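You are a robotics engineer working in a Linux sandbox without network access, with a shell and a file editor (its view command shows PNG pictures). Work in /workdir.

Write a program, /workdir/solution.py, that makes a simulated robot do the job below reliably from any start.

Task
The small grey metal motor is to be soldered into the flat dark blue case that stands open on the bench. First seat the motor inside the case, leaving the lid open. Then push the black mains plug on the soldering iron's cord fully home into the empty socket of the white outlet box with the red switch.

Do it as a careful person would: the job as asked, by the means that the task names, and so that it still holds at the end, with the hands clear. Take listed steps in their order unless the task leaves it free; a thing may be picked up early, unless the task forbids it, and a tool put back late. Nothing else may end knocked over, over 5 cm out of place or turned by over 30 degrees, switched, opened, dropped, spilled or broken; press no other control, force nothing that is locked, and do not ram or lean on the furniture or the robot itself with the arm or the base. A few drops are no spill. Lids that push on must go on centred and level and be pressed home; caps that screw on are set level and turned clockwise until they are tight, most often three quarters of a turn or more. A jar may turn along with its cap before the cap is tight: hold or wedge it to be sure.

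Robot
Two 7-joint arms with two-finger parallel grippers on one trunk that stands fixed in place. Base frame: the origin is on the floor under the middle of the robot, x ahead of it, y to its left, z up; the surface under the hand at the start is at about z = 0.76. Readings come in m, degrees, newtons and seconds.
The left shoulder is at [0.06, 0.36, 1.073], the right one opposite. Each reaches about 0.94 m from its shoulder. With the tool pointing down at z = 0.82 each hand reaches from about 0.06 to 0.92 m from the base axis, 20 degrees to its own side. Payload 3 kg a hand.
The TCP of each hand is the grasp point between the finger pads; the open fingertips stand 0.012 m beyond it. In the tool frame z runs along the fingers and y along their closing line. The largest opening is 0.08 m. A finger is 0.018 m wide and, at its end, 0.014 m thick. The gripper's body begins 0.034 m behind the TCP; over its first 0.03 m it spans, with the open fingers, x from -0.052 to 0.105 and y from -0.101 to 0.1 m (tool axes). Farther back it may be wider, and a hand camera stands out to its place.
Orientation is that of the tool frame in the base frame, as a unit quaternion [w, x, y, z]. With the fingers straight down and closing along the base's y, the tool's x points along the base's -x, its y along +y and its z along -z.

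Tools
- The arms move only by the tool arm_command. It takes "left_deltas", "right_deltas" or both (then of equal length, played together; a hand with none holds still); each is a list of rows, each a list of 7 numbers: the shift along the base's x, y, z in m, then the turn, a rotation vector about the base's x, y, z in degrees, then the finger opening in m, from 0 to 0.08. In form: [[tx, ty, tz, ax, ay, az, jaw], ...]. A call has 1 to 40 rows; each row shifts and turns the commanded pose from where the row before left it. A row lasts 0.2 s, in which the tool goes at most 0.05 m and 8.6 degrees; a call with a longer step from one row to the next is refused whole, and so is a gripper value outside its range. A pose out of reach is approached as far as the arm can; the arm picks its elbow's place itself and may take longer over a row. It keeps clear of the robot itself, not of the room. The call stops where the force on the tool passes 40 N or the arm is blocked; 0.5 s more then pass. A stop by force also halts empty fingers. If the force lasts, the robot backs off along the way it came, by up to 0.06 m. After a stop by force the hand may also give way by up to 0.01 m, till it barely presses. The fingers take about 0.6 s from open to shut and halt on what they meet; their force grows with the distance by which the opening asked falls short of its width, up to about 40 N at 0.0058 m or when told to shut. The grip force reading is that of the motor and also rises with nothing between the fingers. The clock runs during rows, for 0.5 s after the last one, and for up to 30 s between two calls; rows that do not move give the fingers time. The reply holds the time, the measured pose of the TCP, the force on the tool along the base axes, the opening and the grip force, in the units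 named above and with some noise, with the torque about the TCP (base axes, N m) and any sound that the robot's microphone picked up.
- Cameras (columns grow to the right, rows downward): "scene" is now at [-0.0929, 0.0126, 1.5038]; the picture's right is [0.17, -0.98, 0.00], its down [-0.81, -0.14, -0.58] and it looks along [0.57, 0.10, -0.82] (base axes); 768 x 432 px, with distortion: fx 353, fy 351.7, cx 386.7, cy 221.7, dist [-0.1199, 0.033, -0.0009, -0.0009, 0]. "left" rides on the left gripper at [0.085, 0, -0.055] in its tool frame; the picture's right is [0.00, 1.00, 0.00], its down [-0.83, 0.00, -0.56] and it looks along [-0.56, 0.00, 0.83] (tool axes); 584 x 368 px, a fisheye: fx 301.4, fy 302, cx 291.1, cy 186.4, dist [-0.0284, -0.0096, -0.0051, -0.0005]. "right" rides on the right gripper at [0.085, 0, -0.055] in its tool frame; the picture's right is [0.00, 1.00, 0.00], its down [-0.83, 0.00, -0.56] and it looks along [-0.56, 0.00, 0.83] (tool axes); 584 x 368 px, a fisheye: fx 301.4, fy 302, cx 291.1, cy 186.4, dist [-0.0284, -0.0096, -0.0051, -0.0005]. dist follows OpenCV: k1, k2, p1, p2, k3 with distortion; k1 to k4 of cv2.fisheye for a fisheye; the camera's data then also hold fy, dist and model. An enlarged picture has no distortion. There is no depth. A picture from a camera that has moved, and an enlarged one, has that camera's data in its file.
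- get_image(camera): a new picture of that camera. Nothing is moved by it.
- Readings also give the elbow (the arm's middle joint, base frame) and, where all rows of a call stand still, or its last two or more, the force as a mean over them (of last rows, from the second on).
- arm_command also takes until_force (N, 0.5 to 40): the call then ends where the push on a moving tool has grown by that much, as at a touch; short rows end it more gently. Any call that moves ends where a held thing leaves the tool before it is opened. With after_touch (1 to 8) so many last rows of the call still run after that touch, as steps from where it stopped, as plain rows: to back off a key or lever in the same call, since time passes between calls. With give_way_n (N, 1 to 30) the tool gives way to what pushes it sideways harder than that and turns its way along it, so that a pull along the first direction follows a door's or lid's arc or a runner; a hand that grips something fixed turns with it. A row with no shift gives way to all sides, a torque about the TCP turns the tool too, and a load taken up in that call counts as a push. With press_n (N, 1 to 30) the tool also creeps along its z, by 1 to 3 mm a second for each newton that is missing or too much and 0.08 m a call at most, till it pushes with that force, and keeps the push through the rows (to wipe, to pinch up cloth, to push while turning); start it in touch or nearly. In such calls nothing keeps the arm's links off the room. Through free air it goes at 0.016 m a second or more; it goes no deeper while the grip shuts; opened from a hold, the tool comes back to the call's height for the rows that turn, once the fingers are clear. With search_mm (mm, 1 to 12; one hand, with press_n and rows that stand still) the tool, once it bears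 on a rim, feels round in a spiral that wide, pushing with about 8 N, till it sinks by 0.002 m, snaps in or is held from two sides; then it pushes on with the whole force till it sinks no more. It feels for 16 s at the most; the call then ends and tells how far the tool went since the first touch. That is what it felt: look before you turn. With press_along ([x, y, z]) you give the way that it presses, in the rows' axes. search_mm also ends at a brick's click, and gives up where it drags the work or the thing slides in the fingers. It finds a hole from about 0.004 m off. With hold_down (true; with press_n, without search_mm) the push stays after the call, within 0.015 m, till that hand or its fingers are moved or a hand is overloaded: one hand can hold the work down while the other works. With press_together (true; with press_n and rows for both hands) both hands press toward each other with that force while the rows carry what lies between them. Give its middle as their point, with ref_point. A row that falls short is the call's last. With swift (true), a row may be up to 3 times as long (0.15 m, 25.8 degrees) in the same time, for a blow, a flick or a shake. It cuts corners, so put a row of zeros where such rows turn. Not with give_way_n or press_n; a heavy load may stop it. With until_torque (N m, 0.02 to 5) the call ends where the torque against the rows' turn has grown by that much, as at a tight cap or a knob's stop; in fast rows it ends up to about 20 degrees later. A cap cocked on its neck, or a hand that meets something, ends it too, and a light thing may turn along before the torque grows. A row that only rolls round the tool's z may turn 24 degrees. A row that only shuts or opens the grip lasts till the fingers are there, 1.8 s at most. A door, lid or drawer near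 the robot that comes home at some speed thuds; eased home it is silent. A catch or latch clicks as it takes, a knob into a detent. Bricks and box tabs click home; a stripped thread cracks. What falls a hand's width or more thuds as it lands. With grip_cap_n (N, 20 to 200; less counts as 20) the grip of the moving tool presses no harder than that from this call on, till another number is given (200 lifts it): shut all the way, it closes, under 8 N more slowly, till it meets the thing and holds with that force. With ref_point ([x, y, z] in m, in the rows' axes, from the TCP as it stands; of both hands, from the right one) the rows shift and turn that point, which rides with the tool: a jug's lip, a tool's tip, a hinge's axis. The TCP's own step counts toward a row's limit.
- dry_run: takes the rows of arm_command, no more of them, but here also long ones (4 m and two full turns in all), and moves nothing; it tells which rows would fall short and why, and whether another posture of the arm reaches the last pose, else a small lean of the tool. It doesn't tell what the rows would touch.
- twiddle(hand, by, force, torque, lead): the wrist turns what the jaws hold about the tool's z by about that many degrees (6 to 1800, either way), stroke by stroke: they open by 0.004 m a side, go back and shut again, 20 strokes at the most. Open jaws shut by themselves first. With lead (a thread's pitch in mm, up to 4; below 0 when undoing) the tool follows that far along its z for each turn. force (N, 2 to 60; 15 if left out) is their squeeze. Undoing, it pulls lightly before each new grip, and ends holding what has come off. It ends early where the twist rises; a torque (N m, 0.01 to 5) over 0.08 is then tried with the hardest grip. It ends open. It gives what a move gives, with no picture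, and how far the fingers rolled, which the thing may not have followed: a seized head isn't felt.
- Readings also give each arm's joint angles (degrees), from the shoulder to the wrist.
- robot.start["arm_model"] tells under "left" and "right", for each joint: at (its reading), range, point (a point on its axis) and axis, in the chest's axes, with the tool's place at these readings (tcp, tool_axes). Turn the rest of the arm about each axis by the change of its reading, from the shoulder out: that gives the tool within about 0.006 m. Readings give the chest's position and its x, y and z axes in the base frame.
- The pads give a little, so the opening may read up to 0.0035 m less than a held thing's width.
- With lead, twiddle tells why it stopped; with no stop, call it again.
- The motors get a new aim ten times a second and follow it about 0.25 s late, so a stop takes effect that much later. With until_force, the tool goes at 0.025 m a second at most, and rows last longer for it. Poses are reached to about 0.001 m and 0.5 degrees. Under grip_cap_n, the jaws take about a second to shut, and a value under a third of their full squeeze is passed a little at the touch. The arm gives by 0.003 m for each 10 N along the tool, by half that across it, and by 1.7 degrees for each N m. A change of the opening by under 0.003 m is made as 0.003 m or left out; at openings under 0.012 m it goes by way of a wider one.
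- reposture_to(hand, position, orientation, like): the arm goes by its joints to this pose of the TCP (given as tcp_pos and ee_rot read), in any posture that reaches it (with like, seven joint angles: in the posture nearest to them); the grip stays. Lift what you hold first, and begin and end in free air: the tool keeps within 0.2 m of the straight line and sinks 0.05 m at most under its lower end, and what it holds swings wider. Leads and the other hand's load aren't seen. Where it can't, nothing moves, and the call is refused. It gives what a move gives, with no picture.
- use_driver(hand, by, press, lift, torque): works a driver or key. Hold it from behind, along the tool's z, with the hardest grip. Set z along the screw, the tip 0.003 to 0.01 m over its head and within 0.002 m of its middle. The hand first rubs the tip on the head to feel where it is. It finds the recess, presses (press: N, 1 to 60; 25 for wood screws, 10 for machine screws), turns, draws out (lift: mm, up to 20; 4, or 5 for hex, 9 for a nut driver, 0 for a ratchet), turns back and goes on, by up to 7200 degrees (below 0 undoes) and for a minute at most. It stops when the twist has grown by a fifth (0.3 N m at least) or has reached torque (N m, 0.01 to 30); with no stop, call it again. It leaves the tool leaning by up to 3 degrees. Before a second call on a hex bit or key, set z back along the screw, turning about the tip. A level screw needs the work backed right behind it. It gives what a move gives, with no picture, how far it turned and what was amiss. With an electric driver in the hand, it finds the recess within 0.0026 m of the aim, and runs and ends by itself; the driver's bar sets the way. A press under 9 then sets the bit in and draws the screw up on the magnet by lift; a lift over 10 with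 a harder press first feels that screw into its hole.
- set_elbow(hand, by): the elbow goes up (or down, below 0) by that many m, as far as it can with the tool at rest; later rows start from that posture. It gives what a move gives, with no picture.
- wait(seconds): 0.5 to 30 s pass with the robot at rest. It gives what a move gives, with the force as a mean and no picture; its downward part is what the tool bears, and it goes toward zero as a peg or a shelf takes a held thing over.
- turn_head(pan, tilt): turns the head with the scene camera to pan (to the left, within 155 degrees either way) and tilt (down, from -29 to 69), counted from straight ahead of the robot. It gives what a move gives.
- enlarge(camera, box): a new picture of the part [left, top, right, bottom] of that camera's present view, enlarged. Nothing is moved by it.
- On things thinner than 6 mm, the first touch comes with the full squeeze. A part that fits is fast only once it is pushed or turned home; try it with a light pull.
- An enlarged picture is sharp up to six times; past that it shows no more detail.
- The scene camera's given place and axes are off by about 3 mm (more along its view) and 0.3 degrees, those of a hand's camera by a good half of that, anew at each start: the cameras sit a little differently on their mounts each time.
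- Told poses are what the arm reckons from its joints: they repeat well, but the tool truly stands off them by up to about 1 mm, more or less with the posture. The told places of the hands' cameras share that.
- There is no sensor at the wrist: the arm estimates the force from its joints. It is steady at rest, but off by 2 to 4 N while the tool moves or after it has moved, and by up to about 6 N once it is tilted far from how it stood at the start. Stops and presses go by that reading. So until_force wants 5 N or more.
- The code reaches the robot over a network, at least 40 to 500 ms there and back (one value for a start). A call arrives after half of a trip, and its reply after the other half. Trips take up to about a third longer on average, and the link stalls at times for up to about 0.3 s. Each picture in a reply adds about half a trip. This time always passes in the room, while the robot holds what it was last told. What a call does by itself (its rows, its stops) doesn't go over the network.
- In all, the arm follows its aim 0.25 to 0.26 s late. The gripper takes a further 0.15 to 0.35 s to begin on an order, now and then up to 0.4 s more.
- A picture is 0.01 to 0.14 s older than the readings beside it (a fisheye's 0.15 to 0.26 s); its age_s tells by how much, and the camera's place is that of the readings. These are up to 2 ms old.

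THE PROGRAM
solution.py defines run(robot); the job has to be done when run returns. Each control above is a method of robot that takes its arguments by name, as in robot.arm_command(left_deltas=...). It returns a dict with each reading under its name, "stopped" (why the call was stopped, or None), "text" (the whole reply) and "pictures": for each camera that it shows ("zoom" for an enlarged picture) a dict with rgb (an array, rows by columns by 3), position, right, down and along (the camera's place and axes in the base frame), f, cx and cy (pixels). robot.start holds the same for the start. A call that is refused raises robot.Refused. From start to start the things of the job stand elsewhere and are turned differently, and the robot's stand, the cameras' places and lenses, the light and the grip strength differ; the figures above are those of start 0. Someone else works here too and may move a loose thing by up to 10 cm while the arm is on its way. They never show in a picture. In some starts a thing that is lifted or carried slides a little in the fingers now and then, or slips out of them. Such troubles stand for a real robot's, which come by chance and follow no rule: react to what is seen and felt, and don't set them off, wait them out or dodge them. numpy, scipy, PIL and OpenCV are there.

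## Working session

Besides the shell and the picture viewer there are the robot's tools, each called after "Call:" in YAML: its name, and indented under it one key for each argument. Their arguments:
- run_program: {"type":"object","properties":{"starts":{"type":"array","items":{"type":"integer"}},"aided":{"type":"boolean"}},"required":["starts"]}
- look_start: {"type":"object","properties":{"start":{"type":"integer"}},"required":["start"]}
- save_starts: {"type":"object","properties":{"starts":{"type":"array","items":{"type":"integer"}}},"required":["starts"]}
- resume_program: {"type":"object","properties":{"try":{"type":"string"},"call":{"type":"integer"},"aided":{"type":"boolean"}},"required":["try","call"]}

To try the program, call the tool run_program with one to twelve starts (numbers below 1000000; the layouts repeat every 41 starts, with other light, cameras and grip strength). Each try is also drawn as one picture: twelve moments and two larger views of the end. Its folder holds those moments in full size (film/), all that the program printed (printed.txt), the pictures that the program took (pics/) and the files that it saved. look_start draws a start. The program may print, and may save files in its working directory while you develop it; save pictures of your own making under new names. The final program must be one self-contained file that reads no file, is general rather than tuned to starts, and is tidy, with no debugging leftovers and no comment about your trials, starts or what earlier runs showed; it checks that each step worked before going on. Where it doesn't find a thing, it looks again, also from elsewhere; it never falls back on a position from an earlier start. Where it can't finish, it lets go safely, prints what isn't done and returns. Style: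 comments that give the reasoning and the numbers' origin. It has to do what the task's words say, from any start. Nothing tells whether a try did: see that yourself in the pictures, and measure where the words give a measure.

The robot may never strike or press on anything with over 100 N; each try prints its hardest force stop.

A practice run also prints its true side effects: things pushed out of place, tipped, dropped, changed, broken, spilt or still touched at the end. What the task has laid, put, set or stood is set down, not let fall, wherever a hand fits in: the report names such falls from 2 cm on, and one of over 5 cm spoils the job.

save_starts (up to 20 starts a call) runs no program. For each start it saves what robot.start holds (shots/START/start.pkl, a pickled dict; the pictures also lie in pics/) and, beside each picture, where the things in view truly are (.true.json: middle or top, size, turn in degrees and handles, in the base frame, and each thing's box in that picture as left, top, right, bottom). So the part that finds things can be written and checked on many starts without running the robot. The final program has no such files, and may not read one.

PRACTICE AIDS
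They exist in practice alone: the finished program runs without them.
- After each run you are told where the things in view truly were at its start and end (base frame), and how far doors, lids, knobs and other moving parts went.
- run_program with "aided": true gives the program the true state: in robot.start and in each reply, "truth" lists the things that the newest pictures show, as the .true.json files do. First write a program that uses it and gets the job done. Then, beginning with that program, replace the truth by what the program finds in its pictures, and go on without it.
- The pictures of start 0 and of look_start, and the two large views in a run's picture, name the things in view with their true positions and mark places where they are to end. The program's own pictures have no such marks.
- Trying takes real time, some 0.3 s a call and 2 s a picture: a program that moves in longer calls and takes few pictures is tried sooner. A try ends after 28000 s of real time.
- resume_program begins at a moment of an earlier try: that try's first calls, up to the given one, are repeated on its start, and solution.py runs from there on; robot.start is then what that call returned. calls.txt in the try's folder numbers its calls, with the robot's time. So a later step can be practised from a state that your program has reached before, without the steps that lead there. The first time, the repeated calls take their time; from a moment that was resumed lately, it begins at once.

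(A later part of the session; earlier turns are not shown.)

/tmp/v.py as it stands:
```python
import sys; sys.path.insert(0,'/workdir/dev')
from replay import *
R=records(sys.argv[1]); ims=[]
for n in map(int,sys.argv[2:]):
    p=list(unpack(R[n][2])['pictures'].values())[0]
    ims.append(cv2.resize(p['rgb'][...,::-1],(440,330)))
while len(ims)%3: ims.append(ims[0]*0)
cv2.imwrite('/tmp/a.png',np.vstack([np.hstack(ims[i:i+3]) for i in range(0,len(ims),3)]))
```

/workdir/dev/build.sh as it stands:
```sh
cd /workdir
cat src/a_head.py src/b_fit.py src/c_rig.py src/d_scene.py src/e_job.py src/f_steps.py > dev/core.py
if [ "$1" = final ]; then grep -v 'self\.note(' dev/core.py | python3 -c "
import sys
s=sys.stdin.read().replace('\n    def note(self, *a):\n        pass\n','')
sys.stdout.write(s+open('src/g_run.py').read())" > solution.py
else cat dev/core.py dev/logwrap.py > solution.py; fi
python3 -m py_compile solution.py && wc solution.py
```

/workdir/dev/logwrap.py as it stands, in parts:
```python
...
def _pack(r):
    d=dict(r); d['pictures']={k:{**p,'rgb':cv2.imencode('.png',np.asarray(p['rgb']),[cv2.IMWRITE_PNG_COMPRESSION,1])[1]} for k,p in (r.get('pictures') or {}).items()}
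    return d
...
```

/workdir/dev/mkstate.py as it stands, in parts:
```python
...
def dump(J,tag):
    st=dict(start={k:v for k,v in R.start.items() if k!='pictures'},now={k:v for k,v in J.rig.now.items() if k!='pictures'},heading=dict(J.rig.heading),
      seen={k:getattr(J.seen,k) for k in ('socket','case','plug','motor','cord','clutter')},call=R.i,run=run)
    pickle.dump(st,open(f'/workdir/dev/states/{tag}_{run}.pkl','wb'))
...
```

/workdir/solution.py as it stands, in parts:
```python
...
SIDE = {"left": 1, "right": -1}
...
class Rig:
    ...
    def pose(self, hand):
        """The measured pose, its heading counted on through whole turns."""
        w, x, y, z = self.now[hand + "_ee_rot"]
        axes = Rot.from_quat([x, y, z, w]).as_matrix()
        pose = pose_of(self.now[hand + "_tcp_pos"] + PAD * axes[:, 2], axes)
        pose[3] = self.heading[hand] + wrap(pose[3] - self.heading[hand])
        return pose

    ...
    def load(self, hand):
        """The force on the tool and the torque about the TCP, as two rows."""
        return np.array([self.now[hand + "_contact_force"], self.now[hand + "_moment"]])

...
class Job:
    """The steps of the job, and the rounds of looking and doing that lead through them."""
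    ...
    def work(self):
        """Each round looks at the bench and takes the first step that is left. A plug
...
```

Call:
run_program:
  starts: [122,321,159,123,126,129,135,141,144,148]

```text
start 122: the program ran to its end; ended at 201 s after 147 calls; force stops 0; side effects: none; picture: runs/053_start122/film.png
truly, at the start (base frame, m): small motor middle [0.491, 0.177, 0.77], turned 6.0 degrees; flat bit case middle [0.541, -0.075, 0.768], turned 161.0 degrees; soldering iron plug middle [0.718, -0.033, 0.781], turned -58.0 degrees; socket middle [0.885, 0.04, 0.79], turned -90.0 degrees; bit case lid middle [0.583, -0.089, 0.816], turned to 95.0 degrees (shut 0.0, open 95.0); blue bottle cap middle [0.75, -0.295, 0.871], turned -90.0 degrees; soldering iron cord middle [0.586, 0.256, 0.765]; large screwdriver middle [0.71, 0.335, 0.771], turned -15.0 degrees; nipper handle middle [0.715, 0.34, 0.778], turned to 29.8 degrees (shut 0.0, open 30.0); white solvent dish middle [0.59, -0.29, 0.777], turned -90.0 degrees; small screwdriver middle [0.733, 0.292, 0.767], turned -18.0 degrees; steel parts dish middle [0.67, -0.18, 0.77], turned -90.0 degrees; wire nippers middle [0.708, 0.387, 0.767], turned 5.0 degrees; alcohol bottle middle [0.75, -0.295, 0.818], turned -90.0 degrees; red test probe middle [0.77, 0.368, 0.77], turned -137.0 degrees; old toothbrush middle [0.793, 0.354, 0.767], turned -37.0 degrees
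truly, at the end (base frame, m): small motor middle [0.532, -0.072, 0.774], turned 162.0 degrees; flat bit case middle [0.541, -0.075, 0.768], turned 161.0 degrees; soldering iron plug middle [0.885, 0.04, 0.804], turned -90.0 degrees; socket middle [0.885, 0.04, 0.79], turned -90.0 degrees; bit case lid middle [0.583, -0.089, 0.816], turned to 95.0 degrees (shut 0.0, open 95.0); blue bottle cap middle [0.75, -0.295, 0.871], turned -90.0 degrees; soldering iron cord middle [0.62, 0.276, 0.771]; steel parts dish middle [0.67, -0.18, 0.77], turned -90.0 degrees; large screwdriver middle [0.71, 0.335, 0.771], turned -15.0 degrees; white solvent dish middle [0.59, -0.29, 0.777], turned -90.0 degrees; nipper handle middle [0.715, 0.34, 0.778], turned to 29.8 degrees (shut 0.0, open 30.0); alcohol bottle middle [0.75, -0.295, 0.818], turned -90.0 degrees; small screwdriver middle [0.733, 0.292, 0.767], turned -18.0 degrees; wire nippers middle [0.708, 0.387, 0.767], turned 5.0 degrees; spliced stiff wire middle [0.772, -0.194, 0.763], turned -82.0 degrees; red test probe middle [0.77, 0.368, 0.77], turned -137.0 degrees
truly, parts that move: bit case lid turns from 0 (shut) to 95 (open) degrees: 95 at the start, 95 to 95 on the way, 95 at the end; nipper handle turns from 0 (shut) to 30 (open) degrees: 29.8 at the start, 29.8 to 29.8 on the way, 29.8 at the end; iron temperature wheel turns from -125 (shut) to 125 (open) degrees: 25 at the start, 25 to 25 on the way, 25 at the end; tweezer leaf turns from 0 (shut) to 3 (open) degrees: 3.2 at the start, 3.2 to 3.2 on the way, 3.2 at the end; bench outlet switch turns from -12 (shut) to 12 (open) degrees: -12 at the start, -12 to -12 on the way, -12 at the end; stand solder reel turns from -720 (shut) to 720 (open) degrees: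 0 at the start, 0 to 0 on the way, 0 at the end; cells drawer slides from 0 (shut) to 105 (open) mm: 0 at the start, 0 to 0 on the way, 0 at the end; salvage drawer slides from 0 (shut) to 105 (open) mm: 0 at the start, 0 to 0 on the way, 0 at the end
Setback: stopped in row 3 (left hand): the held thing left the tool; the commanded pose is now the measured one
Done.

start 321: the program ran to its end; ended at 363 s after 249 calls; force stops 0; side effects: none; picture: runs/053_start321/film.png
truly, at the start (base frame, m): small motor middle [0.475, 0.347, 0.77], turned -59.0 degrees; flat bit case middle [0.751, 0.132, 0.768], turned -64.0 degrees; soldering iron plug middle [0.644, 0.173, 0.781], turned 26.0 degrees; socket middle [0.935, 0.09, 0.79], turned -90.0 degrees; large screwdriver middle [0.76, 0.385, 0.771], turned -15.0 degrees; soldering iron cord middle [0.677, 0.321, 0.767]; nipper handle middle [0.765, 0.39, 0.778], turned to 29.8 degrees (shut 0.0, open 30.0); wire nippers middle [0.758, 0.437, 0.767], turned 5.0 degrees; small screwdriver middle [0.783, 0.342, 0.767], turned -18.0 degrees; bit case lid middle [0.732, 0.171, 0.816], turned to 95.0 degrees (shut 0.0, open 95.0); black meter lead middle [0.723, 0.581, 0.763]; black test probe middle [0.809, 0.489, 0.766], turned 10.0 degrees; red test probe middle [0.82, 0.419, 0.77], turned -137.0 degrees; tweezer leaf middle [0.752, 0.58, 0.769], turned to 3.2 degrees (shut 0.0, open 3.0); iron temperature wheel middle [0.674, 0.646, 0.778], turned to 25.0 degrees (shut -125.0, open 125.0); red meter plug middle [0.83, 0.542, 0.793], turned -87.0 degrees
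truly, at the end (base frame, m): small motor middle [0.767, 0.152, 0.775], turned -64.0 degrees; flat bit case middle [0.723, 0.142, 0.768], turned -68.0 degrees; soldering iron plug middle [0.935, 0.09, 0.804], turned -90.0 degrees; socket middle [0.935, 0.09, 0.79], turned -90.0 degrees; blue bottle cap middle [0.8, -0.245, 0.871], turned -90.0 degrees; bit case lid middle [0.707, 0.183, 0.816], turned to 95.0 degrees (shut 0.0, open 95.0); soldering iron cord middle [0.712, 0.305, 0.77]; steel parts dish middle [0.72, -0.13, 0.77], turned -90.0 degrees; large screwdriver middle [0.76, 0.385, 0.771], turned -15.0 degrees; white solvent dish middle [0.64, -0.24, 0.777], turned -90.0 degrees; nipper handle middle [0.765, 0.39, 0.778], turned to 29.8 degrees (shut 0.0, open 30.0); alcohol bottle middle [0.8, -0.245, 0.818], turned -90.0 degrees; small screwdriver middle [0.783, 0.342, 0.767], turned -18.0 degrees; wire nippers middle [0.758, 0.437, 0.767], turned 5.0 degrees; spliced stiff wire middle [0.822, -0.144, 0.763], turned -82.0 degrees; red test probe middle [0.82, 0.419, 0.77], turned -138.0 degrees
truly, parts that move: nipper handle turns from 0 (shut) to 30 (open) degrees: 29.8 at the start, 29.8 to 29.8 on the way, 29.8 at the end; bit case lid turns from 0 (shut) to 95 (open) degrees: 95 at the start, 94.9 to 95 on the way, 95 at the end; tweezer leaf turns from 0 (shut) to 3 (open) degrees: 3.2 at the start, 3.2 to 3.2 on the way, 3.2 at the end; iron temperature wheel turns from -125 (shut) to 125 (open) degrees: 25 at the start, 25 to 25 on the way, 25 at the end; bench outlet switch turns from -12 (shut) to 12 (open) degrees: -12 at the start, -12 to -12 on the way, -12 at the end; cells drawer slides from 0 (shut) to 105 (open) mm: 0 at the start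, 0 to 0 on the way, 0 at the end; sleeves drawer slides from 0 (shut) to 105 (open) mm: 0 at the start, 0 to 0 on the way, 0 at the end; salvage drawer slides from 0 (shut) to 105 (open) mm: 0 at the start, 0 to 0 on the way, 0 at the end
Setback: stopped in row 5 (left hand): the held thing left the tool; the commanded pose is now the measured one
Done.

start 159: the program ran to its end; ended at 198 s after 147 calls; force stops 0; side effects: none; picture: runs/053_start159/film.png
truly, at the start (base frame, m): small motor middle [0.702, 0.054, 0.77], turned 128.0 degrees; flat bit case middle [0.618, 0.149, 0.768], turned -166.0 degrees; soldering iron plug middle [0.733, -0.091, 0.781], turned 103.0 degrees; socket middle [0.885, 0.04, 0.79], turned -90.0 degrees; white solvent dish middle [0.59, -0.29, 0.777], turned -90.0 degrees; bit case lid middle [0.661, 0.16, 0.816], turned to 95.0 degrees (shut 0.0, open 95.0); large screwdriver middle [0.71, 0.335, 0.771], turned -15.0 degrees; steel parts dish middle [0.67, -0.18, 0.77], turned -90.0 degrees; blue bottle cap middle [0.75, -0.295, 0.871], turned -90.0 degrees; soldering iron cord middle [0.642, 0.255, 0.764]; nipper handle middle [0.715, 0.34, 0.778], turned to 29.8 degrees (shut 0.0, open 30.0); wire nippers middle [0.708, 0.387, 0.767], turned 5.0 degrees; small screwdriver middle [0.733, 0.292, 0.767], turned -18.0 degrees; alcohol bottle middle [0.75, -0.295, 0.818], turned -90.0 degrees; spliced stiff wire middle [0.772, -0.194, 0.763], turned -82.0 degrees; red test probe middle [0.77, 0.368, 0.77], turned -137.0 degrees
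truly, at the end (base frame, m): small motor middle [0.62, 0.148, 0.775], turned 14.0 degrees; flat bit case middle [0.618, 0.149, 0.768], turned -166.0 degrees; soldering iron plug middle [0.885, 0.04, 0.804], turned -90.0 degrees; socket middle [0.885, 0.04, 0.79], turned -90.0 degrees; bit case lid middle [0.661, 0.16, 0.816], turned to 95.0 degrees (shut 0.0, open 95.0); blue bottle cap middle [0.75, -0.295, 0.871], turned -90.0 degrees; soldering iron cord middle [0.651, 0.262, 0.767]; steel parts dish middle [0.67, -0.18, 0.77], turned -90.0 degrees; large screwdriver middle [0.71, 0.335, 0.771], turned -15.0 degrees; white solvent dish middle [0.59, -0.29, 0.777], turned -90.0 degrees; nipper handle middle [0.715, 0.34, 0.778], turned to 29.8 degrees (shut 0.0, open 30.0); alcohol bottle middle [0.75, -0.295, 0.818], turned -90.0 degrees; small screwdriver middle [0.733, 0.292, 0.767], turned -18.0 degrees; spliced stiff wire middle [0.772, -0.194, 0.763], turned -82.0 degrees; wire nippers middle [0.708, 0.387, 0.767], turned 5.0 degrees; red test probe middle [0.77, 0.368, 0.77], turned -138.0 degrees
truly, parts that move: bit case lid turns from 0 (shut) to 95 (open) degrees: 95 at the start, 95 to 95 on the way, 95 at the end; nipper handle turns from 0 (shut) to 30 (open) degrees: 29.8 at the start, 29.8 to 29.8 on the way, 29.8 at the end; tweezer leaf turns from 0 (shut) to 3 (open) degrees: 3.2 at the start, 3.2 to 3.2 on the way, 3.2 at the end; iron temperature wheel turns from -125 (shut) to 125 (open) degrees: 25 at the start, 25 to 25 on the way, 25 at the end; bench outlet switch turns from -12 (shut) to 12 (open) degrees: -12 at the start, -12 to -12 on the way, -12 at the end; cells drawer slides from 0 (shut) to 105 (open) mm: 0 at the start,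 0 to 0 on the way, 0 at the end; capacitors drawer slides from 0 (shut) to 105 (open) mm: 0 at the start, 0 to 0 on the way, 0 at the end; relays drawer slides from 0 (shut) to 105 (open) mm: 0 at the start, 0 to 0 on the way, 0 at the end
Done.

start 123: the program ran to its end; ended at 399 s after 253 calls; force stops 0; side effects: none; picture: runs/053_start123/film.png
truly, at the start (base frame, m): small motor middle [0.346, -0.038, 0.77], turned 52.0 degrees; flat bit case middle [0.641, 0.039, 0.768], turned -93.0 degrees; soldering iron plug middle [0.57, 0.124, 0.781], turned 40.0 degrees; socket middle [0.885, 0.04, 0.79], turned -90.0 degrees; soldering iron cord middle [0.589, 0.292, 0.765]; large screwdriver middle [0.71, 0.335, 0.771], turned -15.0 degrees; bit case lid middle [0.643, 0.083, 0.816], turned to 95.0 degrees (shut 0.0, open 95.0); blue bottle cap middle [0.75, -0.295, 0.871], turned -90.0 degrees; nipper handle middle [0.715, 0.34, 0.778], turned to 29.8 degrees (shut 0.0, open 30.0); steel parts dish middle [0.67, -0.18, 0.77], turned -90.0 degrees; small screwdriver middle [0.733, 0.292, 0.767], turned -18.0 degrees; wire nippers middle [0.708, 0.387, 0.767], turned 5.0 degrees; white solvent dish middle [0.59, -0.29, 0.777], turned -90.0 degrees; alcohol bottle middle [0.75, -0.295, 0.818], turned -90.0 degrees; red test probe middle [0.77, 0.369, 0.77], turned -137.0 degrees; spliced stiff wire middle [0.772, -0.194, 0.763], turned -82.0 degrees
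truly, at the end (base frame, m): small motor middle [0.64, 0.032, 0.775], turned -93.0 degrees; flat bit case middle [0.641, 0.039, 0.768], turned -93.0 degrees; soldering iron plug middle [0.885, 0.04, 0.804], turned -90.0 degrees; socket middle [0.885, 0.04, 0.79], turned -90.0 degrees; blue bottle cap middle [0.75, -0.295, 0.871], turned -90.0 degrees; soldering iron cord middle [0.627, 0.264, 0.771]; bit case lid middle [0.643, 0.083, 0.816], turned to 95.0 degrees (shut 0.0, open 95.0); steel parts dish middle [0.67, -0.18, 0.77], turned -90.0 degrees; large screwdriver middle [0.71, 0.335, 0.771], turned -15.0 degrees; white solvent dish middle [0.59, -0.29, 0.777], turned -90.0 degrees; nipper handle middle [0.715, 0.34, 0.778], turned to 29.8 degrees (shut 0.0, open 30.0); alcohol bottle middle [0.75, -0.295, 0.818], turned -90.0 degrees; small screwdriver middle [0.733, 0.292, 0.767], turned -18.0 degrees; spliced stiff wire middle [0.772, -0.194, 0.763], turned -82.0 degrees; wire nippers middle [0.708, 0.387, 0.767], turned 5.0 degrees; red test probe middle [0.77, 0.369, 0.77], turned -137.0 degrees
truly, parts that move: bit case lid turns from 0 (shut) to 95 (open) degrees: 95 at the start, 95 to 95 on the way, 95 at the end; nipper handle turns from 0 (shut) to 30 (open) degrees: 29.8 at the start, 29.8 to 29.8 on the way, 29.8 at the end; tweezer leaf turns from 0 (shut) to 3 (open) degrees: 3.2 at the start, 3.2 to 3.2 on the way, 3.2 at the end; iron temperature wheel turns from -125 (shut) to 125 (open) degrees: 25 at the start, 25 to 25 on the way, 25 at the end; bench outlet switch turns from -12 (shut) to 12 (open) degrees: -12 at the start, -12 to -12 on the way, -12 at the end; stand solder reel turns from -720 (shut) to 720 (open) degrees: 0 at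 the start, 0 to 0 on the way, 0 at the end; cells drawer slides from 0 (shut) to 105 (open) mm: 0 at the start, 0 to 0 on the way, 0 at the end; salvage drawer slides from 0 (shut) to 105 (open) mm: 0 at the start, 0 to 0 on the way, 0 at the end
Setback: stopped in row 3 (right hand): the held thing left the tool; the commanded pose is now the measured one
Setback: the motor isn't where it was
Setback: stopped in row 8 (left hand): the held thing left the tool; the commanded pose is now the measured one
Done.

start 126: the program ran to its end; ended at 255 s after 146 calls; force stops 0; side effects: none; picture: runs/053_start126/film.png
truly, at the start (base frame, m): small motor middle [0.41, -0.085, 0.77], turned 134.0 degrees; flat bit case middle [0.543, 0.12, 0.768], turned -107.0 degrees; soldering iron plug middle [0.68, 0.006, 0.781], turned -123.0 degrees; socket middle [0.885, 0.04, 0.79], turned -90.0 degrees; blue bottle cap middle [0.75, -0.295, 0.871], turned -90.0 degrees; bit case lid middle [0.556, 0.162, 0.816], turned to 95.0 degrees (shut 0.0, open 95.0); soldering iron cord middle [0.594, 0.283, 0.765]; large screwdriver middle [0.71, 0.335, 0.771], turned -15.0 degrees; steel parts dish middle [0.67, -0.18, 0.77], turned -90.0 degrees; white solvent dish middle [0.59, -0.29, 0.777], turned -90.0 degrees; alcohol bottle middle [0.75, -0.295, 0.818], turned -90.0 degrees; spliced stiff wire middle [0.772, -0.194, 0.763], turned -82.0 degrees; nipper handle middle [0.715, 0.34, 0.778], turned to 29.8 degrees (shut 0.0, open 30.0); wire nippers middle [0.708, 0.387, 0.767], turned 5.0 degrees; small screwdriver middle [0.733, 0.292, 0.767], turned -18.0 degrees; test lamp middle [0.84, -0.145, 0.784], turned -85.0 degrees
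truly, at the end (base frame, m): small motor middle [0.541, 0.122, 0.775], turned 73.0 degrees; flat bit case middle [0.543, 0.12, 0.768], turned -107.0 degrees; soldering iron plug middle [0.885, 0.04, 0.804], turned -90.0 degrees; socket middle [0.885, 0.04, 0.79], turned -90.0 degrees; bit case lid middle [0.556, 0.162, 0.816], turned to 95.0 degrees (shut 0.0, open 95.0); blue bottle cap middle [0.75, -0.295, 0.871], turned -90.0 degrees; soldering iron cord middle [0.624, 0.286, 0.767]; steel parts dish middle [0.67, -0.18, 0.77], turned -90.0 degrees; large screwdriver middle [0.71, 0.335, 0.771], turned -15.0 degrees; white solvent dish middle [0.59, -0.29, 0.777], turned -90.0 degrees; nipper handle middle [0.715, 0.34, 0.778], turned to 29.8 degrees (shut 0.0, open 30.0); alcohol bottle middle [0.75, -0.295, 0.818], turned -90.0 degrees; small screwdriver middle [0.733, 0.292, 0.767], turned -18.0 degrees; wire nippers middle [0.708, 0.387, 0.767], turned 5.0 degrees; spliced stiff wire middle [0.772, -0.194, 0.763], turned -82.0 degrees; red test probe middle [0.77, 0.368, 0.77], turned -137.0 degrees
truly, parts that move: bit case lid turns from 0 (shut) to 95 (open) degrees: 95 at the start, 95 to 95 on the way, 95 at the end; nipper handle turns from 0 (shut) to 30 (open) degrees: 29.8 at the start, 29.8 to 29.8 on the way, 29.8 at the end; tweezer leaf turns from 0 (shut) to 3 (open) degrees: 3.2 at the start, 3.2 to 3.2 on the way, 3.2 at the end; iron temperature wheel turns from -125 (shut) to 125 (open) degrees: 25 at the start, 25 to 25 on the way, 25 at the end; bench outlet switch turns from -12 (shut) to 12 (open) degrees: -12 at the start, -12 to -12 on the way, -12 at the end; stand solder reel turns from -720 (shut) to 720 (open) degrees: 0 at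 the start, 0 to 0 on the way, 0 at the end; cells drawer slides from 0 (shut) to 105 (open) mm: 0 at the start, 0 to 0 on the way, 0 at the end; salvage drawer slides from 0 (shut) to 105 (open) mm: 0 at the start, 0 to 0 on the way, 0 at the end
Setback: stopped in row 3 (left hand): the held thing left the tool; the commanded pose is now the measured one
Done.

start 129: the program ran to its end; ended at 211 s after 158 calls; force stops 0; side effects: none; picture: runs/053_start129/film.png
truly, at the start (base frame, m): small motor middle [0.418, 0.036, 0.77], turned -72.0 degrees; flat bit case middle [0.67, -0.024, 0.768], turned 55.0 degrees; soldering iron plug middle [0.748, -0.127, 0.781], turned -121.0 degrees; socket middle [0.885, -0.01, 0.79], turned -90.0 degrees; white solvent dish middle [0.59, -0.34, 0.777], turned -90.0 degrees; blue bottle cap middle [0.75, -0.345, 0.871], turned -90.0 degrees; steel parts dish middle [0.67, -0.23, 0.77], turned -90.0 degrees; bit case lid middle [0.645, -0.06, 0.816], turned to 95.0 degrees (shut 0.0, open 95.0); soldering iron cord middle [0.605, 0.21, 0.765]; alcohol bottle middle [0.75, -0.345, 0.818], turned -90.0 degrees; large screwdriver middle [0.71, 0.285, 0.771], turned -15.0 degrees; spliced stiff wire middle [0.772, -0.244, 0.763], turned -82.0 degrees; nipper handle middle [0.715, 0.29, 0.778], turned to 29.8 degrees (shut 0.0, open 30.0); small screwdriver middle [0.733, 0.242, 0.767], turned -18.0 degrees; wire nippers middle [0.708, 0.337, 0.767], turned 5.0 degrees; test lamp middle [0.84, -0.195, 0.784], turned -85.0 degrees
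truly, at the end (base frame, m): small motor middle [0.669, -0.029, 0.775], turned -123.0 degrees; flat bit case middle [0.668, -0.026, 0.768], turned 57.0 degrees; soldering iron plug middle [0.885, -0.01, 0.804], turned -90.0 degrees; socket middle [0.885, -0.01, 0.79], turned -90.0 degrees; blue bottle cap middle [0.75, -0.345, 0.871], turned -90.0 degrees; bit case lid middle [0.644, -0.062, 0.816], turned to 95.0 degrees (shut 0.0, open 95.0); soldering iron cord middle [0.622, 0.235, 0.767]; steel parts dish middle [0.67, -0.23, 0.77], turned -90.0 degrees; large screwdriver middle [0.71, 0.285, 0.771], turned -15.0 degrees; white solvent dish middle [0.59, -0.34, 0.777], turned -90.0 degrees; nipper handle middle [0.715, 0.29, 0.778], turned to 29.8 degrees (shut 0.0, open 30.0); alcohol bottle middle [0.75, -0.345, 0.818], turned -90.0 degrees; small screwdriver middle [0.733, 0.242, 0.767], turned -18.0 degrees; wire nippers middle [0.708, 0.337, 0.767], turned 5.0 degrees; spliced stiff wire middle [0.772, -0.244, 0.763], turned -82.0 degrees; red test probe middle [0.77, 0.318, 0.77], turned -137.0 degrees
truly, parts that move: bit case lid turns from 0 (shut) to 95 (open) degrees: 95 at the start, 95 to 95 on the way, 95 at the end; nipper handle turns from 0 (shut) to 30 (open) degrees: 29.8 at the start, 29.8 to 29.8 on the way, 29.8 at the end; iron temperature wheel turns from -125 (shut) to 125 (open) degrees: 25 at the start, 25 to 25 on the way, 25 at the end; bench outlet switch turns from -12 (shut) to 12 (open) degrees: -12 at the start, -12 to -12 on the way, -12 at the end; tweezer leaf turns from 0 (shut) to 3 (open) degrees: 3.2 at the start, 3.2 to 3.2 on the way, 3.2 at the end; cells drawer slides from 0 (shut) to 105 (open) mm: 0 at the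 start, 0 to 0 on the way, 0 at the end; capacitors drawer slides from 0 (shut) to 105 (open) mm: 0 at the start, 0 to 0 on the way, 0 at the end; salvage drawer slides from 0 (shut) to 105 (open) mm: 0 at the start, 0 to 0 on the way, 0 at the end
Done.

start 135: the program ran to its end; ended at 185 s after 111 calls; force stops 0; side effects: none; picture: runs/053_start135/film.png
truly, at the start (base frame, m): small motor middle [0.469, 0.207, 0.77], turned -134.0 degrees; flat bit case middle [0.612, -0.053, 0.768], turned 67.0 degrees; soldering iron plug middle [0.742, -0.038, 0.781], turned -68.0 degrees; socket middle [0.885, 0.04, 0.79], turned -90.0 degrees; soldering iron cord middle [0.597, 0.262, 0.765]; large screwdriver middle [0.71, 0.335, 0.771], turned -15.0 degrees; nipper handle middle [0.715, 0.34, 0.778], turned to 29.8 degrees (shut 0.0, open 30.0); small screwdriver middle [0.733, 0.292, 0.767], turned -18.0 degrees; blue bottle cap middle [0.75, -0.295, 0.871], turned -90.0 degrees; bit case lid middle [0.595, -0.094, 0.816], turned to 95.0 degrees (shut 0.0, open 95.0); wire nippers middle [0.708, 0.387, 0.767], turned 5.0 degrees; white solvent dish middle [0.59, -0.29, 0.777], turned -90.0 degrees; red test probe middle [0.77, 0.368, 0.77], turned -137.0 degrees; old toothbrush middle [0.793, 0.354, 0.767], turned -37.0 degrees; steel parts dish middle [0.67, -0.18, 0.77], turned -90.0 degrees; alcohol bottle middle [0.75, -0.295, 0.818], turned -90.0 degrees
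truly, at the end (base frame, m): small motor middle [0.611, -0.05, 0.775], turned 67.0 degrees; flat bit case middle [0.612, -0.053, 0.768], turned 67.0 degrees; soldering iron plug middle [0.885, 0.04, 0.804], turned -90.0 degrees; socket middle [0.885, 0.04, 0.79], turned -90.0 degrees; bit case lid middle [0.595, -0.094, 0.816], turned to 95.0 degrees (shut 0.0, open 95.0); blue bottle cap middle [0.75, -0.295, 0.871], turned -90.0 degrees; soldering iron cord middle [0.621, 0.284, 0.767]; steel parts dish middle [0.67, -0.18, 0.77], turned -90.0 degrees; large screwdriver middle [0.71, 0.335, 0.771], turned -15.0 degrees; white solvent dish middle [0.59, -0.29, 0.777], turned -90.0 degrees; nipper handle middle [0.715, 0.34, 0.778], turned to 29.8 degrees (shut 0.0, open 30.0); alcohol bottle middle [0.75, -0.295, 0.818], turned -90.0 degrees; small screwdriver middle [0.733, 0.292, 0.767], turned -18.0 degrees; spliced stiff wire middle [0.772, -0.194, 0.763], turned -82.0 degrees; wire nippers middle [0.708, 0.387, 0.767], turned 5.0 degrees; red test probe middle [0.77, 0.368, 0.77], turned -137.0 degrees
truly, parts that move: nipper handle turns from 0 (shut) to 30 (open) degrees: 29.8 at the start, 29.8 to 29.8 on the way, 29.8 at the end; bit case lid turns from 0 (shut) to 95 (open) degrees: 95 at the start, 95 to 95 on the way, 95 at the end; tweezer leaf turns from 0 (shut) to 3 (open) degrees: 3.2 at the start, 3.2 to 3.2 on the way, 3.2 at the end; iron temperature wheel turns from -125 (shut) to 125 (open) degrees: 25 at the start, 25 to 25 on the way, 25 at the end; bench outlet switch turns from -12 (shut) to 12 (open) degrees: -12 at the start, -12 to -12 on the way, -12 at the end; salvage drawer slides from 0 (shut) to 105 (open) mm: 0 at the start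, 0 to 0 on the way, 0 at the end; cells drawer slides from 0 (shut) to 105 (open) mm: 0 at the start, 0 to 0 on the way, 0 at the end; resistors drawer slides from 0 (shut) to 105 (open) mm: 0 at the start, 0 to 0 on the way, 0 at the end
Done.

start 141: the program ran to its end; ended at 548 s after 310 calls; force stops 0; side effects: none; picture: runs/053_start141/film.png
truly, at the start (base frame, m): small motor middle [0.309, -0.006, 0.77], turned -107.0 degrees; flat bit case middle [0.665, 0.032, 0.768], turned -177.0 degrees; soldering iron plug middle [0.636, 0.186, 0.781], turned 78.0 degrees; socket middle [0.885, 0.04, 0.79], turned -90.0 degrees; blue bottle cap middle [0.75, -0.295, 0.871], turned -90.0 degrees; large screwdriver middle [0.71, 0.335, 0.771], turned -15.0 degrees; soldering iron cord middle [0.609, 0.314, 0.765]; alcohol bottle middle [0.75, -0.295, 0.818], turned -90.0 degrees; steel parts dish middle [0.67, -0.18, 0.77], turned -90.0 degrees; white solvent dish middle [0.59, -0.29, 0.777], turned -90.0 degrees; nipper handle middle [0.715, 0.34, 0.778], turned to 29.8 degrees (shut 0.0, open 30.0); wire nippers middle [0.708, 0.387, 0.767], turned 5.0 degrees; spliced stiff wire middle [0.772, -0.194, 0.763], turned -82.0 degrees; small screwdriver middle [0.733, 0.292, 0.767], turned -18.0 degrees; bit case lid middle [0.709, 0.034, 0.816], turned to 95.0 degrees (shut 0.0, open 95.0); black meter lead middle [0.673, 0.531, 0.763]
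truly, at the end (base frame, m): small motor middle [0.661, 0.026, 0.775], turned -178.0 degrees; flat bit case middle [0.668, 0.032, 0.768], turned -177.0 degrees; soldering iron plug middle [0.885, 0.04, 0.804], turned -90.0 degrees; socket middle [0.885, 0.04, 0.79], turned -90.0 degrees; blue bottle cap middle [0.75, -0.295, 0.871], turned -90.0 degrees; soldering iron cord middle [0.637, 0.258, 0.772]; steel parts dish middle [0.67, -0.18, 0.77], turned -90.0 degrees; large screwdriver middle [0.71, 0.335, 0.771], turned -15.0 degrees; white solvent dish middle [0.59, -0.29, 0.777], turned -90.0 degrees; nipper handle middle [0.715, 0.34, 0.778], turned to 29.8 degrees (shut 0.0, open 30.0); alcohol bottle middle [0.75, -0.295, 0.818], turned -90.0 degrees; small screwdriver middle [0.733, 0.292, 0.767], turned -18.0 degrees; bit case lid middle [0.712, 0.034, 0.816], turned to 95.0 degrees (shut 0.0, open 95.0); wire nippers middle [0.708, 0.387, 0.767], turned 5.0 degrees; spliced stiff wire middle [0.772, -0.194, 0.763], turned -82.0 degrees; red test probe middle [0.77, 0.369, 0.77], turned -138.0 degrees
truly, parts that move: nipper handle turns from 0 (shut) to 30 (open) degrees: 29.8 at the start, 29.8 to 29.8 on the way, 29.8 at the end; bit case lid turns from 0 (shut) to 95 (open) degrees: 95 at the start, 75.9 to 95 on the way, 95 at the end; tweezer leaf turns from 0 (shut) to 3 (open) degrees: 3.2 at the start, 3.2 to 3.2 on the way, 3.2 at the end; bench outlet switch turns from -12 (shut) to 12 (open) degrees: -12 at the start, -12 to -12 on the way, -12 at the end; stand solder reel turns from -720 (shut) to 720 (open) degrees: 0 at the start, 0 to 0 on the way, 0 at the end; salvage drawer slides from 0 (shut) to 105 (open) mm: 0 at the start, 0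 to 0 on the way, 0 at the end; cells drawer slides from 0 (shut) to 105 (open) mm: 0 at the start, 0 to 0 on the way, 0 at the end; resistors drawer slides from 0 (shut) to 105 (open) mm: 0 at the start, 0 to 0 on the way, 0 at the end
Setback: stopped in row 3 (right hand): the held thing left the tool; the commanded pose is now the measured one
Setback: stopped in row 9 (right hand): the held thing left the tool; the commanded pose is now the measured one
Setback: stopped in row 4 (right hand): the held thing left the tool; the commanded pose is now the measured one
Setback: stopped in row 5 (left hand): the held thing left the tool; the commanded pose is now the measured one
Setback: stopped in row 6 (left hand): the held thing left the tool; the commanded pose is now the measured one
Done.

start 144: the program ran to its end; ended at 208 s after 152 calls; force stops 0; side effects: small motor was dropped, not set down; picture: runs/053_start144/film.png
truly, at the start (base frame, m): small motor middle [0.698, 0.089, 0.771], turned 115.0 degrees; flat bit case middle [0.694, -0.017, 0.768], turned -146.0 degrees; soldering iron plug middle [0.654, 0.091, 0.781], turned -17.0 degrees; socket middle [0.885, 0.04, 0.79], turned -90.0 degrees; soldering iron cord middle [0.595, 0.283, 0.764]; large screwdriver middle [0.71, 0.335, 0.771], turned -15.0 degrees; nipper handle middle [0.715, 0.34, 0.778], turned to 29.8 degrees (shut 0.0, open 30.0); small screwdriver middle [0.733, 0.292, 0.767], turned -18.0 degrees; wire nippers middle [0.708, 0.387, 0.767], turned 5.0 degrees; red test probe middle [0.77, 0.368, 0.77], turned -137.0 degrees; old toothbrush middle [0.793, 0.354, 0.767], turned -37.0 degrees; black test probe middle [0.759, 0.439, 0.766],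 turned 10.0 degrees; bit case lid middle [0.73, 0.008, 0.816], turned to 95.0 degrees (shut 0.0, open 95.0); white solvent dish middle [0.59, -0.29, 0.777], turned -90.0 degrees; red meter plug middle [0.781, 0.492, 0.793], turned -87.0 degrees; blue bottle cap middle [0.75, -0.295, 0.871], turned -90.0 degrees
truly, at the end (base frame, m): small motor middle [0.705, 0.019, 0.775], turned -63.0 degrees; flat bit case middle [0.704, -0.003, 0.768], turned -160.0 degrees; soldering iron plug middle [0.885, 0.04, 0.805], turned -90.0 degrees; socket middle [0.885, 0.04, 0.79], turned -90.0 degrees; blue bottle cap middle [0.75, -0.295, 0.871], turned -90.0 degrees; soldering iron cord middle [0.639, 0.275, 0.766]; steel parts dish middle [0.67, -0.18, 0.77], turned -90.0 degrees; large screwdriver middle [0.71, 0.335, 0.771], turned -15.0 degrees; white solvent dish middle [0.59, -0.29, 0.777], turned -90.0 degrees; nipper handle middle [0.716, 0.34, 0.778], turned to 29.8 degrees (shut 0.0, open 30.0); alcohol bottle middle [0.75, -0.295, 0.818], turned -90.0 degrees; small screwdriver middle [0.733, 0.292, 0.767], turned -18.0 degrees; bit case lid middle [0.745, 0.012, 0.816], turned to 94.3 degrees (shut 0.0, open 95.0); wire nippers middle [0.708, 0.387, 0.767], turned 5.0 degrees; spliced stiff wire middle [0.772, -0.194, 0.763], turned -82.0 degrees; red test probe middle [0.77, 0.368, 0.77], turned -138.0 degrees
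truly, parts that move: nipper handle turns from 0 (shut) to 30 (open) degrees: 29.8 at the start, 29.8 to 29.8 on the way, 29.8 at the end; bit case lid turns from 0 (shut) to 95 (open) degrees: 95 at the start, 94.3 to 95 on the way, 94.3 at the end; tweezer leaf turns from 0 (shut) to 3 (open) degrees: 3.2 at the start, 3.2 to 3.2 on the way, 3.2 at the end; iron temperature wheel turns from -125 (shut) to 125 (open) degrees: 25 at the start, 25 to 25 on the way, 25 at the end; bench outlet switch turns from -12 (shut) to 12 (open) degrees: -12 at the start, -12 to -12 on the way, -12 at the end; stand solder reel turns from -720 (shut) to 720 (open) degrees: 0 at the start, 0 to 0 on the way, 0 at the end; salvage drawer slides from 0 (shut) to 105 (open) mm: 0 at the start, 0 to 0 on the way, 0 at the end; cells drawer slides from 0 (shut) to 105 (open) mm: 0 at the start, 0 to 0 on the way, 0 at the end
Setback: stopped in row 30 (left hand): the held thing left the tool; the commanded pose is now the measured one
Done.

start 148: the program ran to its end; ended at 448 s after 286 calls; force stops 0; side effects: none; picture: runs/053_start148/film.png
truly, at the start (base frame, m): small motor middle [0.305, 0.156, 0.77], turned 113.0 degrees; flat bit case middle [0.587, 0.177, 0.768], turned -118.0 degrees; soldering iron plug middle [0.666, -0.043, 0.781], turned 45.0 degrees; socket middle [0.885, 0.04, 0.79], turned -90.0 degrees; bit case lid middle [0.608, 0.216, 0.816], turned to 95.0 degrees (shut 0.0, open 95.0); large screwdriver middle [0.71, 0.335, 0.771], turned -15.0 degrees; soldering iron cord middle [0.656, 0.261, 0.769]; nipper handle middle [0.716, 0.34, 0.778], turned to 29.8 degrees (shut 0.0, open 30.0); wire nippers middle [0.708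, 0.387, 0.767], turned 5.0 degrees; small screwdriver middle [0.733, 0.292, 0.767], turned -18.0 degrees; blue bottle cap middle [0.75, -0.295, 0.871], turned -90.0 degrees; steel parts dish middle [0.67, -0.18, 0.77], turned -90.0 degrees; white solvent dish middle [0.59, -0.29, 0.777], turned -90.0 degrees; red test probe middle [0.77, 0.368, 0.77], turned -138.0 degrees; black test probe middle [0.759, 0.439, 0.766], turned 10.0 degrees; black meter lead middle [0.673, 0.531, 0.763]
truly, at the end (base frame, m): small motor middle [0.585, 0.178, 0.775], turned 62.0 degrees; flat bit case middle [0.587, 0.177, 0.768], turned -118.0 degrees; soldering iron plug middle [0.885, 0.04, 0.804], turned -90.0 degrees; socket middle [0.885, 0.04, 0.79], turned -90.0 degrees; bit case lid middle [0.608, 0.216, 0.816], turned to 95.0 degrees (shut 0.0, open 95.0); blue bottle cap middle [0.75, -0.295, 0.871], turned -90.0 degrees; soldering iron cord middle [0.684, 0.27, 0.773]; steel parts dish middle [0.67, -0.18, 0.77], turned -90.0 degrees; large screwdriver middle [0.71, 0.335, 0.771], turned -15.0 degrees; white solvent dish middle [0.59, -0.29, 0.777], turned -90.0 degrees; nipper handle middle [0.716, 0.34, 0.778], turned to 29.8 degrees (shut 0.0, open 30.0); alcohol bottle middle [0.75, -0.295, 0.818], turned -90.0 degrees; small screwdriver middle [0.733, 0.292, 0.767], turned -18.0 degrees; wire nippers middle [0.708, 0.387, 0.767], turned 5.0 degrees; spliced stiff wire middle [0.772, -0.194, 0.763], turned -82.0 degrees; red test probe middle [0.77, 0.369, 0.77], turned -138.0 degrees
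truly, parts that move: bit case lid turns from 0 (shut) to 95 (open) degrees: 95 at the start, 95 to 95 on the way, 95 at the end; nipper handle turns from 0 (shut) to 30 (open) degrees: 29.8 at the start, 29.8 to 29.8 on the way, 29.8 at the end; tweezer leaf turns from 0 (shut) to 3 (open) degrees: 3.2 at the start, 3.2 to 3.2 on the way, 3.2 at the end; iron temperature wheel turns from -125 (shut) to 125 (open) degrees: 25 at the start, 25 to 25 on the way, 25 at the end; bench outlet switch turns from -12 (shut) to 12 (open) degrees: -12 at the start, -12 to -12 on the way, -12 at the end; stand solder reel turns from -720 (shut) to 720 (open) degrees: 0 at the start, 0 to 0 on the way, 0 at the end; salvage drawer slides from 0 (shut) to 105 (open) mm: 0 at the start, 0 to 0 on the way, 0 at the end; cells drawer slides from 0 (shut) to 105 (open) mm: 0 at the start, 0 to 0 on the way, 0 at the end
Setback: the motor isn't where it was
Setback: stopped in row 15 (right hand): the held thing left the tool; the commanded pose is now the measured one
Setback: stopped in row 9 (left hand): the held thing left the tool; the commanded pose is now the measured one
Setback: stopped in row 9 (left hand): the held thing left the tool; the commanded pose is now the measured one
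Done.
```

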